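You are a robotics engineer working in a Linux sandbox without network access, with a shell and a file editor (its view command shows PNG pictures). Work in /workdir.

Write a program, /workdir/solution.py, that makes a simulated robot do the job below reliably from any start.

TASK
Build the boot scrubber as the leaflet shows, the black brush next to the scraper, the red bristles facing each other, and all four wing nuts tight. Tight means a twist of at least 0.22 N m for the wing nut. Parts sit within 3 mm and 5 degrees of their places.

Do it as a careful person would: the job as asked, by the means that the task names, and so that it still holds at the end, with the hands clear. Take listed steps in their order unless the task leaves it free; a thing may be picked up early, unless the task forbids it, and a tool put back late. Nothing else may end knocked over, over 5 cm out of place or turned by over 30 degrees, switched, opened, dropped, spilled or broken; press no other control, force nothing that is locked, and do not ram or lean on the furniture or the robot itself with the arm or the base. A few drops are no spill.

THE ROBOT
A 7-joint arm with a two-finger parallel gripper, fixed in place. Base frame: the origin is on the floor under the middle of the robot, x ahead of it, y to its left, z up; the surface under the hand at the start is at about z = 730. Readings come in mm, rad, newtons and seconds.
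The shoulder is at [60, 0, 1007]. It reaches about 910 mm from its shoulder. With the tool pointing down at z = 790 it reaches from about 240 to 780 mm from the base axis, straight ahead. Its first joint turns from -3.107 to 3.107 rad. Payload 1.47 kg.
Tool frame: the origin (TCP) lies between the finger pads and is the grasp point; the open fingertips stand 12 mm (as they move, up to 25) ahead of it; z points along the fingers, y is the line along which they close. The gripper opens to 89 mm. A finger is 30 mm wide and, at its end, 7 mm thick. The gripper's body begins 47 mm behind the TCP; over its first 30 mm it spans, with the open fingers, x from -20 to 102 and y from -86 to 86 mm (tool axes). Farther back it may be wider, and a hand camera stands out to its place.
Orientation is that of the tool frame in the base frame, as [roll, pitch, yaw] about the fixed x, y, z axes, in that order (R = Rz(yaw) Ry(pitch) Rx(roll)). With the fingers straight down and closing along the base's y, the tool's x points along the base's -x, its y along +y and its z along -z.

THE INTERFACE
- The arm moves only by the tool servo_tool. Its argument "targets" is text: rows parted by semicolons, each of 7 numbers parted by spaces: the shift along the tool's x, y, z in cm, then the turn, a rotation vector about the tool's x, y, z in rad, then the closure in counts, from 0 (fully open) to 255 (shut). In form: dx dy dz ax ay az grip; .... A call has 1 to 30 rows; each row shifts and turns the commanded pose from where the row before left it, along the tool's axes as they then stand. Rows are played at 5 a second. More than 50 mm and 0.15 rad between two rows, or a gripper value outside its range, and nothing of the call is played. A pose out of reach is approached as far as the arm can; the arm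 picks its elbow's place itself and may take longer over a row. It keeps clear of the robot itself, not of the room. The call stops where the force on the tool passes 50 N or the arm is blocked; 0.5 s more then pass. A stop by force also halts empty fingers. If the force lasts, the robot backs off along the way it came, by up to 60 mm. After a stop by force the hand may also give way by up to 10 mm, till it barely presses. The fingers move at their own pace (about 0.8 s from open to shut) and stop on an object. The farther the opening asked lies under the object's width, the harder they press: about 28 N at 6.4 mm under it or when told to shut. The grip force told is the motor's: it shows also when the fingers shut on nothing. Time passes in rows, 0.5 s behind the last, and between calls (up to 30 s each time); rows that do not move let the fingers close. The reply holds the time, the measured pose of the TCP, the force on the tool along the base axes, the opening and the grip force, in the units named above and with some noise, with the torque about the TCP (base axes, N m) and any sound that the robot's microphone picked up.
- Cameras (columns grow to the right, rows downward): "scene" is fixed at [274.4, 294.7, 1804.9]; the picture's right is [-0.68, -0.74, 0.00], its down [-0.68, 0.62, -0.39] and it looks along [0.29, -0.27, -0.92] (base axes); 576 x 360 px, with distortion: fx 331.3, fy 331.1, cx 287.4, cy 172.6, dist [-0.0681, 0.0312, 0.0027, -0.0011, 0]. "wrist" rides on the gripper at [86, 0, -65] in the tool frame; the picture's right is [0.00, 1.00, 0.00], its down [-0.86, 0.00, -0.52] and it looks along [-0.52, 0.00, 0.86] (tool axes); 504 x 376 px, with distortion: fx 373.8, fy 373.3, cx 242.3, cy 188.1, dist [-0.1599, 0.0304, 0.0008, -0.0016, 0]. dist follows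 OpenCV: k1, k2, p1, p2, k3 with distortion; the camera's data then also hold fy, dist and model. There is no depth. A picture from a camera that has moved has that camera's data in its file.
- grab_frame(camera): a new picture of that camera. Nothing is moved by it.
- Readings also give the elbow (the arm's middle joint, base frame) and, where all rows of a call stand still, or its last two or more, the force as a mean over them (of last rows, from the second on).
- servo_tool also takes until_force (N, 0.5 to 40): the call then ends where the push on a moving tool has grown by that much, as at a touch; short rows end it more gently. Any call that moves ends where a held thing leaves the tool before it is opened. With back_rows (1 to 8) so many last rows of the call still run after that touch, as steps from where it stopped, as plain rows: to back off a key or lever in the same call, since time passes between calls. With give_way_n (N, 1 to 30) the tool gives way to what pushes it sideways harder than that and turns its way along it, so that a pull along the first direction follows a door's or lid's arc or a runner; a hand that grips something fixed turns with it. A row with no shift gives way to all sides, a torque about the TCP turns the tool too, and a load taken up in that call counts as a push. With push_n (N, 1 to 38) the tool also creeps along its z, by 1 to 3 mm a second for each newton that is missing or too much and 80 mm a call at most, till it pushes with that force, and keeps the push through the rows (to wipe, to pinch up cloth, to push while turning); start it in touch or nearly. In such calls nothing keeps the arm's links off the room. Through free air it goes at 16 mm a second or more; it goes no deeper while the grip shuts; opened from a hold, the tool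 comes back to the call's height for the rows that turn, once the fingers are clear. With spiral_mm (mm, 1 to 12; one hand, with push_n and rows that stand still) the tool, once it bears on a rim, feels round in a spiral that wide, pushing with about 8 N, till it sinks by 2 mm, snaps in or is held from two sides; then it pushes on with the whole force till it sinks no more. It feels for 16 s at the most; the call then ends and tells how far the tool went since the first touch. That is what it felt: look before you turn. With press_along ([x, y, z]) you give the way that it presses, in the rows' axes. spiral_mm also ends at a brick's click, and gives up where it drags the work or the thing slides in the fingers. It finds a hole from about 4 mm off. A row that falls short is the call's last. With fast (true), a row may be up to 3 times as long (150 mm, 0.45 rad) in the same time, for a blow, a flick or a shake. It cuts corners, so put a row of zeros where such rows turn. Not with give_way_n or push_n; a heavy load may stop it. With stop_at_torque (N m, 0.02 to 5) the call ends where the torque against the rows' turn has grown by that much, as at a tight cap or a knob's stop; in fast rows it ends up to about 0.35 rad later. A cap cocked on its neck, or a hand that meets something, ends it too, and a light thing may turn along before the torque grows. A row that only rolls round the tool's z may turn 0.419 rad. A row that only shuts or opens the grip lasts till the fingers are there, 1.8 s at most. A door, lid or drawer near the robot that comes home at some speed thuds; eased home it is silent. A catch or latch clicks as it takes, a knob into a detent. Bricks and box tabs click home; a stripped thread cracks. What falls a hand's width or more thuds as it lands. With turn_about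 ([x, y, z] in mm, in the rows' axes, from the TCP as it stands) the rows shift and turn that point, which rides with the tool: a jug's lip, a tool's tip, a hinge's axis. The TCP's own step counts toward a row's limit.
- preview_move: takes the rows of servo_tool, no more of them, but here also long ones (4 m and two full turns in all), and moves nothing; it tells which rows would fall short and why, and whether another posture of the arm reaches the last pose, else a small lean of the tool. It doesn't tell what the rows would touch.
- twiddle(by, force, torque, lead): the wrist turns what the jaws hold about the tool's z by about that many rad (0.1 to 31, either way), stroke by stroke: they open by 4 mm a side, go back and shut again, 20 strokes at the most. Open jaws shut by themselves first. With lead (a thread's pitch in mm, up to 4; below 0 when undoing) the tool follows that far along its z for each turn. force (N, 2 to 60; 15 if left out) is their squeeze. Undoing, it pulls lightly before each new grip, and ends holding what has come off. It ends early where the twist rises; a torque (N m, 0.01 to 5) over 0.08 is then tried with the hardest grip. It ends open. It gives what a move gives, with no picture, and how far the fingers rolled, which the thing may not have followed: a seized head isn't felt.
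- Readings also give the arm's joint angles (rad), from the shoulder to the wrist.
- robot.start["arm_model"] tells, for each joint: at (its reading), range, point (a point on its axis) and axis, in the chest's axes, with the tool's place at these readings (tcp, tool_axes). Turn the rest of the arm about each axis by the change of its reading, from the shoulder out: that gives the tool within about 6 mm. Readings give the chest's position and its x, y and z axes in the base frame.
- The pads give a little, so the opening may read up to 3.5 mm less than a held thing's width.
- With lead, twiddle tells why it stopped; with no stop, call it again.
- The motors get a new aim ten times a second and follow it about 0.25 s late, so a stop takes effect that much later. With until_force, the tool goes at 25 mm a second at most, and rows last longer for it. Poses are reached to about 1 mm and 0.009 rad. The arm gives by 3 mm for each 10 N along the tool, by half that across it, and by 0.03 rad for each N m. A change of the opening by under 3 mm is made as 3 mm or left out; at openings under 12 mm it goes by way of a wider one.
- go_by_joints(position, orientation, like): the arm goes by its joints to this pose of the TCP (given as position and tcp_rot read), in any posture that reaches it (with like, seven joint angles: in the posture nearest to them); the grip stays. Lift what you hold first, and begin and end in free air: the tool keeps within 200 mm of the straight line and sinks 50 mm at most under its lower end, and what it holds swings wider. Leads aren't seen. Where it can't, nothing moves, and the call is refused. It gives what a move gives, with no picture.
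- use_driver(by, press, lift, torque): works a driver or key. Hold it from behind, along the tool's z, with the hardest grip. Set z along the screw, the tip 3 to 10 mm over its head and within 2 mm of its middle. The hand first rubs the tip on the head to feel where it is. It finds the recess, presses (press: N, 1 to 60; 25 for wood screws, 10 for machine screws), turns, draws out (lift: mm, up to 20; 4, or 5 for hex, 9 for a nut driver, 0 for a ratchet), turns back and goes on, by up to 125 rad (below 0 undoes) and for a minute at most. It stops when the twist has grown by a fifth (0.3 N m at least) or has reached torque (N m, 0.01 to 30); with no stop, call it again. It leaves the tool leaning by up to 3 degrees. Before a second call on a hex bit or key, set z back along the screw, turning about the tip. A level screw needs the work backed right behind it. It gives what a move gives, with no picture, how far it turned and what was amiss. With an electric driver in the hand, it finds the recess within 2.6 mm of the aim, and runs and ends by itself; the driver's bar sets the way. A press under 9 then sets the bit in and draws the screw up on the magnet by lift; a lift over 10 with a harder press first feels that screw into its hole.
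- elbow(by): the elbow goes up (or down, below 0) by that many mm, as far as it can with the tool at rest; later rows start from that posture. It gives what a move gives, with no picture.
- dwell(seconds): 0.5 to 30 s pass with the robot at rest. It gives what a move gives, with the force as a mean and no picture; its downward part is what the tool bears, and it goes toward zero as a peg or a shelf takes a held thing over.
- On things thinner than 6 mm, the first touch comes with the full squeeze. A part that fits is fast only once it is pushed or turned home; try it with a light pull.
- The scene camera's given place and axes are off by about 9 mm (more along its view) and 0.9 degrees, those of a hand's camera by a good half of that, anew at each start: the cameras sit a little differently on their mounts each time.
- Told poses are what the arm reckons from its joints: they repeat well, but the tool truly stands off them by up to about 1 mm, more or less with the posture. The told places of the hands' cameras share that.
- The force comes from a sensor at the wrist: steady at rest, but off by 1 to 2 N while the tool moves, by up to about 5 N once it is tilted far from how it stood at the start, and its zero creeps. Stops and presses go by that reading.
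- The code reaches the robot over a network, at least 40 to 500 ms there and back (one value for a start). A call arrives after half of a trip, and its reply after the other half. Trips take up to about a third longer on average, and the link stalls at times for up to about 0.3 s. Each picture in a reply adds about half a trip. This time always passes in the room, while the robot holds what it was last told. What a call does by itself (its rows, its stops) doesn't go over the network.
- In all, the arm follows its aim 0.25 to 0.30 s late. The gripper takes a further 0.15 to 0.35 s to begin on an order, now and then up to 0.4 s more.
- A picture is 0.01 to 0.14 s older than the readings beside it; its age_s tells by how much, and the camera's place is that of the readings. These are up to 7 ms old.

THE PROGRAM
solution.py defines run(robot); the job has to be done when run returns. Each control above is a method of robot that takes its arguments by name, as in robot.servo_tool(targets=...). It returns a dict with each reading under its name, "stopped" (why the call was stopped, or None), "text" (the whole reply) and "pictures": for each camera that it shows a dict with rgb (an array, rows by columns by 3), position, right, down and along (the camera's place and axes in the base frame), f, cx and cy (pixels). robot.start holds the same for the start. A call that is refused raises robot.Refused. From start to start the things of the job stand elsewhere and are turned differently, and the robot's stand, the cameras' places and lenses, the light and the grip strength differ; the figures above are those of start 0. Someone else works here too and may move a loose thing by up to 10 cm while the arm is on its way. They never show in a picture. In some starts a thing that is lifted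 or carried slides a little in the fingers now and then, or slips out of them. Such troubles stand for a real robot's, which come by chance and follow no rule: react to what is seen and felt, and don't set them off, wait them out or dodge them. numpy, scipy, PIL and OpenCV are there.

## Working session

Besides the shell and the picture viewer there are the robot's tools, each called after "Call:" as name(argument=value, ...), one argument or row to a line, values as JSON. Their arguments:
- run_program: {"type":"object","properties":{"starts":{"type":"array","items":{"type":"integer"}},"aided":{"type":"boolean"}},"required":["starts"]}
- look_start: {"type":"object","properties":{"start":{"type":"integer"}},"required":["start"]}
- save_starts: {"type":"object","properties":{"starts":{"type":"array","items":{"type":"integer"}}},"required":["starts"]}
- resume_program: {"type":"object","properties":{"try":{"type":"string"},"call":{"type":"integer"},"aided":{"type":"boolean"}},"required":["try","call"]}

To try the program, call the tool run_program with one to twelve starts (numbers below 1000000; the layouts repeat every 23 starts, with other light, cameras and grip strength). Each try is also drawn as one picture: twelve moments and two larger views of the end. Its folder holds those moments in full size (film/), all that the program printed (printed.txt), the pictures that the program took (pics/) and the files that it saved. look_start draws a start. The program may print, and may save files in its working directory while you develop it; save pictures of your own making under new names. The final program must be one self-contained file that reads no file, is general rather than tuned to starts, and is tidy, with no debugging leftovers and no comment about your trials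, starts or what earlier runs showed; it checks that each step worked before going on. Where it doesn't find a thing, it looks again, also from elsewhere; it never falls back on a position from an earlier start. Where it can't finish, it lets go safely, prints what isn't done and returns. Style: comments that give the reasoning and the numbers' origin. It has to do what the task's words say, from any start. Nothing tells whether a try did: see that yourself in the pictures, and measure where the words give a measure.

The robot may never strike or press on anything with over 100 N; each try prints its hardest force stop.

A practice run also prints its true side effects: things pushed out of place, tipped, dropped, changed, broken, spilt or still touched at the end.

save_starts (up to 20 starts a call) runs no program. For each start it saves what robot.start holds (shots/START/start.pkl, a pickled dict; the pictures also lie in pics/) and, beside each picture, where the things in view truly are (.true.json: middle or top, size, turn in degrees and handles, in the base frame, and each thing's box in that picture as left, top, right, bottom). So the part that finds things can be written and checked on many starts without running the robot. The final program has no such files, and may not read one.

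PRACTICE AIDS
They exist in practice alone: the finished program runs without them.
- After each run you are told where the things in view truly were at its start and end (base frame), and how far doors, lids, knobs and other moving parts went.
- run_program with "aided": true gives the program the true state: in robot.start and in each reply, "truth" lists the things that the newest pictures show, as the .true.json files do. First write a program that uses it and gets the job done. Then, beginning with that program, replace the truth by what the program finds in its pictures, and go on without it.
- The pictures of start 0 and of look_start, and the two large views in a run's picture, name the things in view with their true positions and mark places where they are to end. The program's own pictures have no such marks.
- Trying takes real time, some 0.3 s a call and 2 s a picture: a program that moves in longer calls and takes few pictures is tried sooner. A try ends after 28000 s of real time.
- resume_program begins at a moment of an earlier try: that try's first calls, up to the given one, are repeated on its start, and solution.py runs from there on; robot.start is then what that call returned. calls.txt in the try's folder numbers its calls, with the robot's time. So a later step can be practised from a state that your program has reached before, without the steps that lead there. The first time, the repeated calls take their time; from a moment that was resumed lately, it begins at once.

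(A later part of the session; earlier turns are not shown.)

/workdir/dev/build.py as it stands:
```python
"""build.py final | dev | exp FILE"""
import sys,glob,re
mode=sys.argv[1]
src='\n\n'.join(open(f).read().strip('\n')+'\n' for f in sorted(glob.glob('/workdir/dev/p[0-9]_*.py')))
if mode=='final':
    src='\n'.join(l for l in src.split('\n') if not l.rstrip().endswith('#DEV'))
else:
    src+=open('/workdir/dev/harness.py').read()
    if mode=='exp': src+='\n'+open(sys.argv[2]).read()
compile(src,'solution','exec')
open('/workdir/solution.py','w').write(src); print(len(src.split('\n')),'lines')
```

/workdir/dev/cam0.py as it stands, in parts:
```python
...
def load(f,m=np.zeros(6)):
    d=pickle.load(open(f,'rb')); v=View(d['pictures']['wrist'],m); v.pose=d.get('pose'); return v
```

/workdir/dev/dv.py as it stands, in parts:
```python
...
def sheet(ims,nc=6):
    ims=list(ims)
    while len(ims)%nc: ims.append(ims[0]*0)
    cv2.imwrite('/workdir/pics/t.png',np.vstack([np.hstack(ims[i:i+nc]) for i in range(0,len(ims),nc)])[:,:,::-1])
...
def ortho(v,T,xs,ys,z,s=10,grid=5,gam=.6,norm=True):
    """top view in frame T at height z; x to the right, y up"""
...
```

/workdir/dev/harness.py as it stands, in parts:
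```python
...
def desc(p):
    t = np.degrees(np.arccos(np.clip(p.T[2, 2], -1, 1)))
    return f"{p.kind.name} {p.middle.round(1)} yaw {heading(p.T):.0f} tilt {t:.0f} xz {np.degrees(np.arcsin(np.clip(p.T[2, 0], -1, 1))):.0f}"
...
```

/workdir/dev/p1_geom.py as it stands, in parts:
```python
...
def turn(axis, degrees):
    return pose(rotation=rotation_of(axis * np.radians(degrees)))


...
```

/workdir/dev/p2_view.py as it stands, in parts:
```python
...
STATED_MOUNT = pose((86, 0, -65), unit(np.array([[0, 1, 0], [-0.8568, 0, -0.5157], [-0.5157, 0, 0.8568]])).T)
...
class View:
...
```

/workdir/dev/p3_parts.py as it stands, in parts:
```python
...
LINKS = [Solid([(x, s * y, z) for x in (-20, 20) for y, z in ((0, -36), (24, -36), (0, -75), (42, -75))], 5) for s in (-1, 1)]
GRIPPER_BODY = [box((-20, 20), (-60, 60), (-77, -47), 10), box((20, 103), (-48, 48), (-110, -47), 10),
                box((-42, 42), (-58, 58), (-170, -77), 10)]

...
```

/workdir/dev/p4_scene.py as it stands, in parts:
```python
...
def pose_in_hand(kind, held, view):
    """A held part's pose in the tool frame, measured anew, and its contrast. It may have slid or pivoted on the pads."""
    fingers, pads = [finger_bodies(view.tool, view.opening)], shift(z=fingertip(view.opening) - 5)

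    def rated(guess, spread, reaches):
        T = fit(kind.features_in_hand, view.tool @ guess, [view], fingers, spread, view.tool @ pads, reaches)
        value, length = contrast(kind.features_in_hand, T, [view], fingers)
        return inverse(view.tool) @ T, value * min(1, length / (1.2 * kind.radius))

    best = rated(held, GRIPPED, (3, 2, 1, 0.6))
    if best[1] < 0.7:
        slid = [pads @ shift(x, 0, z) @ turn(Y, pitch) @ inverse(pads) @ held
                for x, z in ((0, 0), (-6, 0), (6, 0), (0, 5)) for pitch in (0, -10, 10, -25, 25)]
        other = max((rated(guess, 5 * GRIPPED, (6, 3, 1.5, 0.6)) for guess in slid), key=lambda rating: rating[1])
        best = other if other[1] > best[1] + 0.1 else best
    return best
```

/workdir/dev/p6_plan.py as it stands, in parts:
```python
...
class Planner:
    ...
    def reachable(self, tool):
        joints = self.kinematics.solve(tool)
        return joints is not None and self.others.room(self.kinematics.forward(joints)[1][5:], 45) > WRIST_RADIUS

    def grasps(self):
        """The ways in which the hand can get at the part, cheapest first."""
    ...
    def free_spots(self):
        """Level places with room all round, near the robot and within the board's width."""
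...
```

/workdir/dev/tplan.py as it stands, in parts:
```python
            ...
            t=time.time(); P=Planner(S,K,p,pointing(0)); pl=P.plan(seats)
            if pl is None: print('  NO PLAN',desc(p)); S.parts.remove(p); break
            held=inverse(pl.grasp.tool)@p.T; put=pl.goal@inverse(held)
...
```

```bash
cd /workdir/dev; sed -i 's/box((-20, 20), (-60, 60), (-77, -47), 10)/box((-20, 20), (-55, 55), (-77, -47), 10)/; s/box((-42, 42), (-58, 58), (-170, -77), 10)/box((-42, 42), (-55, 55), (-170, -77), 10)/' p3_parts.py
sed -i 's/best = other if other\[1\] > best\[1\] + 0.1 else best/best = other if other[1] > max(0.6, best[1] + 0.1) else best/' p4_scene.py
cat >> tplan.py <<'E'
E
python3 - <<'E'
s=open('tplan.py').read()
s=s.replace("print('  NO PLAN',desc(p));","G=P.grasps(); print('  NO PLAN',desc(p),len(G),len(P.free_spots()),[(g.cost,P.reachable(g.tool)) for g in G[:3]]); pickle.dump((S,S.parts.index(p),seats),open(f'/tmp/np{s}{kind.name[:4]}{len(S.parts)}.pkl','wb')) if 0 else 0;")
open('tplan.py','w').write(s)
E
python3 tplan.py 8 1 5 7 15| grep -E 'start|NO|strip|black|side'; wc -l p*.py
```

```text
start 8
   black sole brush [ 830.8 -182.8  755.1] yaw 87 tilt 15 xz -1 | yaw 84 tilt -10 roll 17 c 174  -> False [ 389. -119.  731.] yaw -18 tilt -8 roll 32 drop 0.0 0.4s
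   black sole brush [ 388.6 -118.7  749.8] yaw -13 tilt 0 xz 0 | yaw -13 tilt 10 roll 0 c 10  -> True [623. 142. 749.] yaw 90 tilt 10 roll 0 drop 0.0 2.1s
   side brush [659.1 398.5 758.9] yaw 169 tilt 0 xz -0 | yaw -11 tilt 5 roll 0 c 5  -> True [685. 234. 785.] yaw 0 tilt 5 roll 0 drop 0.0 0.6s
   side brush [697.3 487.4 758.9] yaw 180 tilt 0 xz -0 | yaw -0 tilt 30 roll 0 c 37  -> False [364. 352. 731.] yaw 40 tilt 30 roll 0 drop 0.0 0.4s
   side brush [372.6 341.2 747.8] yaw -140 tilt 0 xz 0 | yaw -140 tilt -10 roll 0 c 10  -> True [685.  50. 785.] yaw 0 tilt -10 roll 0 drop 0.0 1.1s
   clamp strip [698.2 -30.2 752.3] yaw 0 tilt 0 xz 0 | yaw 0 tilt 0 roll 0 c 25  -> True [685. 234. 819.] yaw 0 tilt -0 roll 0 drop 3.0 0.5s
   clamp strip [698.1 313.7 752.1] yaw 0 tilt 0 xz 0 | yaw 0 tilt 0 roll -0 c 25  -> True [685.  50. 819.] yaw 0 tilt 0 roll 0 drop 3.0 0.3s
  NO PLAN wing nut [ 475.6 -212.4  739. ] yaw -15 tilt 88 xz -19 v 0.77 0 198 []
  NO PLAN wing nut [ 485.  -164.8  742.6] yaw -81 tilt 155 xz -0 v 0.82 10 204 [(np.float64(59.0), np.True_), (np.float64(50.0), np.True_), (np.int64(60), np.True_)]
start 1
   black sole brush [ 777.5 -359.2  760.7] yaw 90 tilt 0 xz 0 | yaw 87 tilt -9 roll 20 c 150  -> False [ 387. -158.  731.] yaw -33 tilt -9 roll 20 drop 0.0 0.7s
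   black sole brush [ 387.2 -158.2  749.7] yaw -30 tilt 0 xz -0 | yaw -30 tilt 10 roll 0 c 10  -> True [622. -58. 749.] yaw -90 tilt 10 roll 0 drop 0.0 2.1s
   side brush [723.2 206.4 759. ] yaw 180 tilt 0 xz 0 | yaw -0 tilt 5 roll -0 c 12  -> True [684.  34. 785.] yaw 0 tilt 5 roll 0 drop 0.0 0.6s
   side brush [696.5 288.2 758.9] yaw -179 tilt 0 xz -0 | yaw 1 tilt 0 roll 0 c 0  -> True [ 684. -150.  785.] yaw -180 tilt -0 roll 0 drop 0.0 0.8s
   clamp strip [697.1 114.4 752.3] yaw 0 tilt 0 xz -0 | yaw 0 tilt -0 roll 0 c 25  -> True [684.  34. 819.] yaw 0 tilt -0 roll 0 drop 3.0 0.3s
   clamp strip [ 696.9 -230.6  752.3] yaw 0 tilt 0 xz 0 | yaw 0 tilt 0 roll -0 c 0  -> True [ 684. -150.  819.] yaw 0 tilt -0 roll 0 drop 3.0 0.4s
start 5
   black sole brush [ 789.2 -335.   760.3] yaw 62 tilt 0 xz -0 | yaw 62 tilt -0 roll 26 c 152  -> False [ 373. -238.  730.] yaw -38 tilt -0 roll 26 drop 0.0 0.6s
   black sole brush [ 372.6 -237.7  749.2] yaw -38 tilt 0 xz -0 | yaw -38 tilt 10 roll 0 c 10  -> True [622. -57. 748.] yaw -90 tilt 10 roll 0 drop 0.0 2.2s
   side brush [697.  197.2 758.3] yaw 180 tilt 0 xz 0 | yaw -0 tilt -0 roll 0 c 0  -> True [684.  35. 784.] yaw 0 tilt -0 roll 0 drop 0.0 0.7s
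   side brush [696.7 288.4 758.4] yaw -180 tilt 0 xz -0 | yaw 0 tilt 0 roll 0 c 0  -> True [ 684. -149.  784.] yaw -180 tilt 0 roll 0 drop 0.0 0.6s
   clamp strip [697.2 114.9 751.9] yaw 0 tilt 0 xz -0 | yaw 0 tilt -0 roll -0 c 7  -> True [684.  35. 818.] yaw 0 tilt 0 roll 0 drop 3.0 0.4s
   clamp strip [ 697.3 -229.2  752.9] yaw 0 tilt 0 xz -0 | yaw 0 tilt -0 roll -0 c 25  -> True [ 684. -149.  818.] yaw 0 tilt 0 roll 0 drop 3.0 0.3s
start 7
   black sole brush [ 821.1 -224.9  759. ] yaw 134 tilt 10 xz 7 | yaw -42 tilt 23 roll 7 c 44  -> False [404. -18. 731.] yaw -26 tilt 30 roll 0 drop 0.0 0.6s
   black sole brush [404.3 -17.5 749.8] yaw 154 tilt 0 xz 0 | yaw -26 tilt 10 roll 0 c 10  -> True [624.  43. 749.] yaw 90 tilt 10 roll 0 drop 0.0 2.0s
   side brush [699.2 297.3 758.8] yaw -180 tilt 0 xz -0 | yaw 0 tilt 0 roll 0 c 0  -> True [686. 135. 785.] yaw 0 tilt 0 roll 0 drop 0.0 0.6s
   side brush [698.8 387.8 758.9] yaw 180 tilt 0 xz -0 | yaw 180 tilt -10 roll -0 c 10  -> True [686. -49. 785.] yaw 0 tilt -10 roll 0 drop 0.0 0.5s
   clamp strip [ 699.4 -129.4  752.9] yaw 0 tilt 0 xz -0 | yaw 0 tilt -0 roll 0 c 25  -> True [686. 135. 819.] yaw 0 tilt -0 roll 0 drop 3.0 0.3s
   clamp strip [699.3 215.  752.8] yaw 0 tilt 0 xz -0 | yaw 0 tilt -0 roll 0 c 25  -> True [686. -49. 819.] yaw 0 tilt 0 roll 0 drop 3.0 0.3s
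start 15
  none black sole brush
   side brush [697.5 196.4 758.5] yaw 180 tilt 0 xz -0 | yaw -0 tilt 0 roll 0 c 0  -> True [685.  34. 784.] yaw 0 tilt -0 roll 0 drop 0.0 0.7s
   side brush [718.7 300.7 758.4] yaw -22 tilt 0 xz 0 | yaw -22 tilt 5 roll -0 c 5  -> True [ 685. -150.  784.] yaw 0 tilt 5 roll 0 drop 0.0 0.6s
   clamp strip [697.6 113.9 752.3] yaw -0 tilt 0 xz -0 | yaw -0 tilt -0 roll -0 c 0  -> True [685.  34. 818.] yaw 0 tilt -0 roll 0 drop 3.0 0.4s
   clamp strip [ 697.3 -230.4  753.1] yaw 0 tilt 0 xz -0 | yaw 0 tilt -0 roll 0 c 25  -> True [ 685. -150.  818.] yaw 0 tilt -0 roll 0 drop 3.0 0.3s
  NO PLAN wing nut [ 480.9 -403.6  738.8] yaw -3 tilt 85 xz 21 v 0.75 0 190 []
  132 p1_geom.py
  202 p2_view.py
  184 p3_parts.py
  279 p4_scene.py
  158 p5_arm.py
  247 p6_plan.py
  384 p7_job.py
 1586 total
```

```bash
cd /workdir/dev; cat > t_.py <<'E'
from dv import *
ims=[]
for s in (0,3,8,5,12,17):
    d=pickle.load(open(f'../shots/{s}/start.pkl','rb')); v=View(d['pictures']['scene'],0,STATED_MOUNT,np.ones(3)*1.2)
    ims.append(ortho(v,turn(Z,-90),(-900,900),(100,1200),730,s=.5,grid=100,gam=.8))
sheet(ims,2)
E
python3 t_.py; python3 build.py dev
```

```text
1634 lines
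```

View /workdir/pics/t.png

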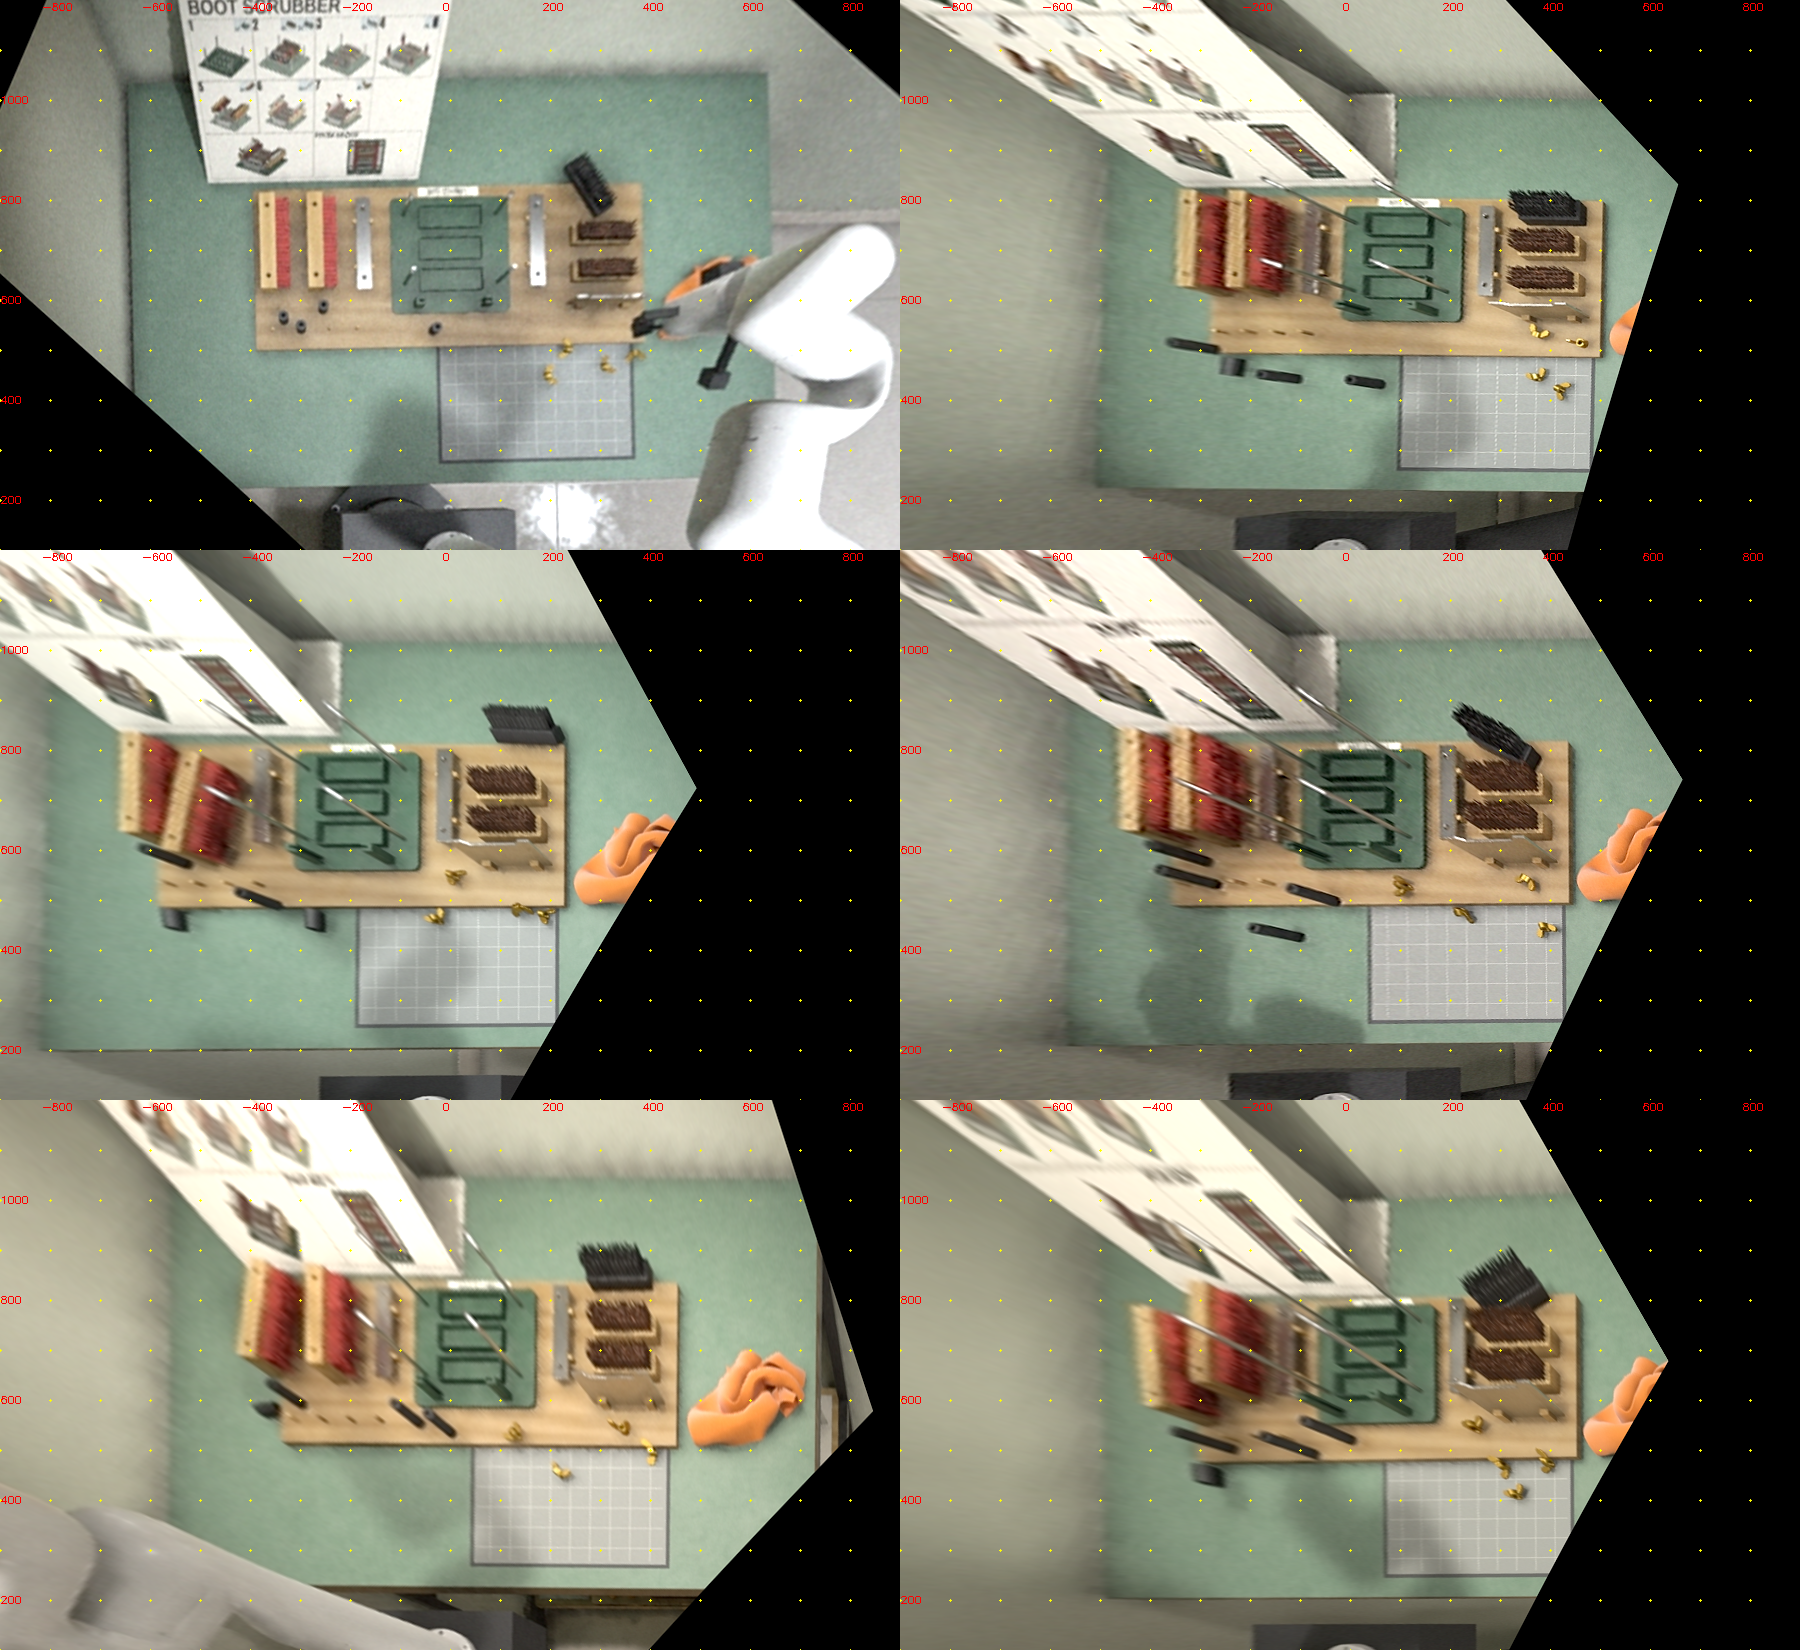

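Call:
run_program(
  starts=[0,1,3,20],
  aided=true,
)

```text
start 0: the program ran to its end; ended at 195 s after 104 calls; force stops 0; side effects: none; picture: runs/011_start0/film.png
truly, at the start (base frame, mm): black sole brush middle [802.0, -286.0, 760.0], turned 32.0 degrees; brown sole brush middle [706.0, -309.0, 760.0], turned -90.0 degrees; brown sole brush middle [634.0, -309.0, 760.0], turned -90.0 degrees; mud scraper middle [573.0, -309.0, 766.0], turned -90.0 degrees; side brush middle [698.0, 337.0, 758.0], turned -90.0 degrees; clamp strip middle [698.0, 163.0, 751.0], turned -90.0 degrees; side brush middle [698.0, 245.0, 758.0], turned -90.0 degrees; clamp strip middle [698.0, -181.0, 751.0], turned -90.0 degrees; spacer tube middle [552.0, 324.0, 759.0], turned -169.0 degrees; spacer tube middle [533.0, 290.0, 759.0], turned -90.0 degrees; spacer tube middle [524.0, 27.0, 759.0], turned -95.0 degrees; spacer tube middle [571.0, 246.0, 759.0], turned -4.0 degrees; wing nut middle [432.0, -208.0, 738.0], turned 16.0 degrees; wing nut middle [483.0, -239.0, 739.0], turned 168.0 degrees; wing nut middle [449.0, -323.0, 738.0], turned 27.0 degrees; wing nut middle [467.0, -380.0, 738.0], turned -81.0 degrees
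truly, at the end (base frame, mm): black sole brush middle [802.0, -286.0, 760.0], turned 32.0 degrees; brown sole brush middle [747.0, -9.0, 767.0], turned -90.0 degrees; brown sole brush middle [685.0, -9.0, 767.0], turned 90.0 degrees; mud scraper middle [573.0, -309.0, 766.0], turned -90.0 degrees; side brush middle [698.0, 337.0, 758.0], turned -90.0 degrees; clamp strip middle [698.0, 163.0, 751.0], turned -90.0 degrees; side brush middle [698.0, 245.0, 758.0], turned -90.0 degrees; clamp strip middle [698.0, -181.0, 751.0], turned -90.0 degrees; spacer tube middle [552.0, 324.0, 759.0], turned -169.0 degrees; spacer tube middle [533.0, 290.0, 759.0], turned -90.0 degrees; spacer tube middle [524.0, 27.0, 759.0], turned -95.0 degrees; spacer tube middle [571.0, 246.0, 759.0], turned -4.0 degrees; wing nut middle [432.0, -208.0, 738.0], turned 16.0 degrees; wing nut middle [483.0, -239.0, 739.0], turned 168.0 degrees; wing nut middle [449.0, -323.0, 738.0], turned 27.0 degrees; wing nut middle [467.0, -380.0, 738.0], turned -81.0 degrees
a black sole brush could not be built in

start 1: the program ran to its end; ended at 139 s after 88 calls; force stops 0; side effects: none; picture: runs/011_start1/film.png
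truly, at the start (base frame, mm): black sole brush middle [778.0, -359.0, 760.0], turned -90.0 degrees; brown sole brush middle [706.0, -359.0, 760.0], turned -90.0 degrees; brown sole brush middle [634.0, -359.0, 760.0], turned -90.0 degrees; mud scraper middle [573.0, -359.0, 766.0], turned -90.0 degrees; side brush middle [698.0, 288.0, 758.0], turned -90.0 degrees; clamp strip middle [698.0, 113.0, 751.0], turned -90.0 degrees; side brush middle [726.0, 206.0, 758.0], turned -90.0 degrees; clamp strip middle [698.0, -231.0, 751.0], turned -90.0 degrees; spacer tube middle [592.0, 359.0, 739.0], turned -7.0 degrees; spacer tube middle [459.0, 306.0, 739.0], turned -80.0 degrees; spacer tube middle [576.0, 223.0, 759.0], turned -116.0 degrees; spacer tube middle [465.0, 173.0, 748.0], turned -105.0 degrees; wing nut middle [477.0, -111.0, 738.0], turned -40.0 degrees; wing nut middle [445.0, -269.0, 738.0], turned -138.0 degrees; wing nut middle [454.0, -341.0, 738.0], turned 82.0 degrees; wing nut middle [500.0, -421.0, 749.0], turned -41.0 degrees
truly, at the end (base frame, mm): black sole brush middle [372.0, -159.0, 749.0], turned 153.0 degrees; brown sole brush middle [747.0, -59.0, 767.0], turned -90.0 degrees; brown sole brush middle [685.0, -59.0, 767.0], turned 90.0 degrees; mud scraper middle [573.0, -359.0, 766.0], turned -90.0 degrees; side brush middle [698.0, 288.0, 758.0], turned -90.0 degrees; clamp strip middle [698.0, 113.0, 751.0], turned -90.0 degrees; side brush middle [726.0, 206.0, 758.0], turned -90.0 degrees; clamp strip middle [698.0, -231.0, 751.0], turned -90.0 degrees; spacer tube middle [592.0, 359.0, 739.0], turned -7.0 degrees; spacer tube middle [459.0, 306.0, 739.0], turned -80.0 degrees; spacer tube middle [576.0, 223.0, 759.0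], turned -116.0 degrees; spacer tube middle [465.0, 173.0, 748.0], turned -105.0 degrees; wing nut middle [477.0, -111.0, 738.0], turned -40.0 degrees; wing nut middle [445.0, -269.0, 738.0], turned -138.0 degrees; wing nut middle [454.0, -341.0, 738.0], turned 82.0 degrees; wing nut middle [502.0, -423.0, 749.0], turned -41.0 degrees
a black sole brush could not be built in

start 3: the program ran to its end; ended at 163 s after 108 calls; force stops 0; side effects: none; picture: runs/011_start3/film.png
truly, at the start (base frame, mm): black sole brush middle [778.0, -409.0, 760.0], turned -90.0 degrees; brown sole brush middle [706.0, -409.0, 760.0], turned -90.0 degrees; brown sole brush middle [634.0, -409.0, 760.0], turned -90.0 degrees; mud scraper middle [573.0, -409.0, 766.0], turned -90.0 degrees; side brush middle [698.0, 238.0, 758.0], turned -90.0 degrees; clamp strip middle [698.0, 63.0, 751.0], turned -90.0 degrees; side brush middle [698.0, 146.0, 758.0], turned -90.0 degrees; clamp strip middle [698.0, -281.0, 751.0], turned -90.0 degrees; spacer tube middle [499.0, 268.0, 759.0], turned 24.0 degrees; spacer tube middle [465.0, 236.0, 739.0], turned -97.0 degrees; spacer tube middle [444.0, 124.0, 748.0], turned 2.0 degrees; spacer tube middle [435.0, -45.0, 748.0], turned -12.0 degrees; wing nut middle [456.0, -370.0, 738.0], turned 111.0 degrees; wing nut middle [538.0, -385.0, 749.0], turned 65.0 degrees; wing nut middle [425.0, -422.0, 738.0], turned -27.0 degrees; wing nut middle [518.0, -468.0, 751.0], turned -90.0 degrees
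truly, at the end (base frame, mm): black sole brush middle [778.0, -409.0, 760.0], turned -90.0 degrees; brown sole brush middle [747.0, -109.0, 767.0], turned -90.0 degrees; brown sole brush middle [685.0, -109.0, 767.0], turned 90.0 degrees; mud scraper middle [573.0, -409.0, 766.0], turned -90.0 degrees; side brush middle [698.0, 238.0, 758.0], turned -90.0 degrees; clamp strip middle [698.0, 63.0, 751.0], turned -90.0 degrees; side brush middle [698.0, 146.0, 758.0], turned -90.0 degrees; clamp strip middle [698.0, -281.0, 751.0], turned -90.0 degrees; spacer tube middle [499.0, 268.0, 759.0], turned 24.0 degrees; spacer tube middle [465.0, 236.0, 739.0], turned -97.0 degrees; spacer tube middle [444.0, 124.0, 748.0], turned 2.0 degrees; spacer tube middle [435.0, -45.0, 748.0], turned -12.0 degrees; wing nut middle [456.0, -370.0, 738.0], turned 111.0 degrees; wing nut middle [540.0, -382.0, 749.0], turned 65.0 degrees; wing nut middle [425.0, -422.0, 738.0], turned -27.0 degrees; wing nut middle [518.0, -468.0, 751.0], turned -90.0 degrees
a black sole brush could not be built in

start 20: the program ran to its end; ended at 154 s after 83 calls; force stops 0; side effects: none; picture: runs/011_start20/film.png
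truly, at the start (base frame, mm): black sole brush middle [778.0, -309.0, 760.0], turned -90.0 degrees; brown sole brush middle [706.0, -309.0, 760.0], turned -90.0 degrees; brown sole brush middle [634.0, -309.0, 760.0], turned -90.0 degrees; mud scraper middle [573.0, -309.0, 766.0], turned -90.0 degrees; side brush middle [698.0, 338.0, 758.0], turned -90.0 degrees; clamp strip middle [698.0, 163.0, 751.0], turned -90.0 degrees; side brush middle [698.0, 246.0, 758.0], turned -90.0 degrees; clamp strip middle [698.0, -181.0, 751.0], turned -90.0 degrees; spacer tube middle [548.0, 407.0, 739.0], turned 1.0 degrees; spacer tube middle [533.0, 290.0, 759.0], turned -90.0 degrees; spacer tube middle [568.0, 249.0, 759.0], turned 27.0 degrees; spacer tube middle [519.0, 119.0, 759.0], turned 37.0 degrees; wing nut middle [547.0, -184.0, 749.0], turned 18.0 degrees; wing nut middle [518.0, -232.0, 751.0], turned -90.0 degrees; wing nut middle [436.0, -255.0, 738.0], turned -137.0 degrees; wing nut middle [506.0, -366.0, 749.0], turned -21.0 degrees
truly, at the end (base frame, mm): black sole brush middle [403.0, -150.0, 749.0], turned 150.0 degrees; brown sole brush middle [747.0, -9.0, 767.0], turned -90.0 degrees; brown sole brush middle [685.0, -9.0, 767.0], turned 90.0 degrees; mud scraper middle [573.0, -309.0, 766.0], turned -90.0 degrees; side brush middle [698.0, 338.0, 758.0], turned -90.0 degrees; clamp strip middle [698.0, 163.0, 751.0], turned -90.0 degrees; side brush middle [698.0, 246.0, 758.0], turned -90.0 degrees; clamp strip middle [698.0, -181.0, 751.0], turned -90.0 degrees; spacer tube middle [519.0, 119.0, 759.0], turned 37.0 degrees; wing nut middle [550.0, -183.0, 749.0], turned 18.0 degrees; wing nut middle [518.0, -232.0, 751.0], turned -90.0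 degrees; wing nut middle [436.0, -255.0, 738.0], turned -137.0 degrees; wing nut middle [508.0, -367.0, 749.0], turned -21.0 degrees; boot scrubber job board middle [653.0, -9.0, 742.0], turned -90.0 degrees; scrubber base middle [673.0, -9.0, 788.0], turned -90.0 degrees
a black sole brush could not be built in
```

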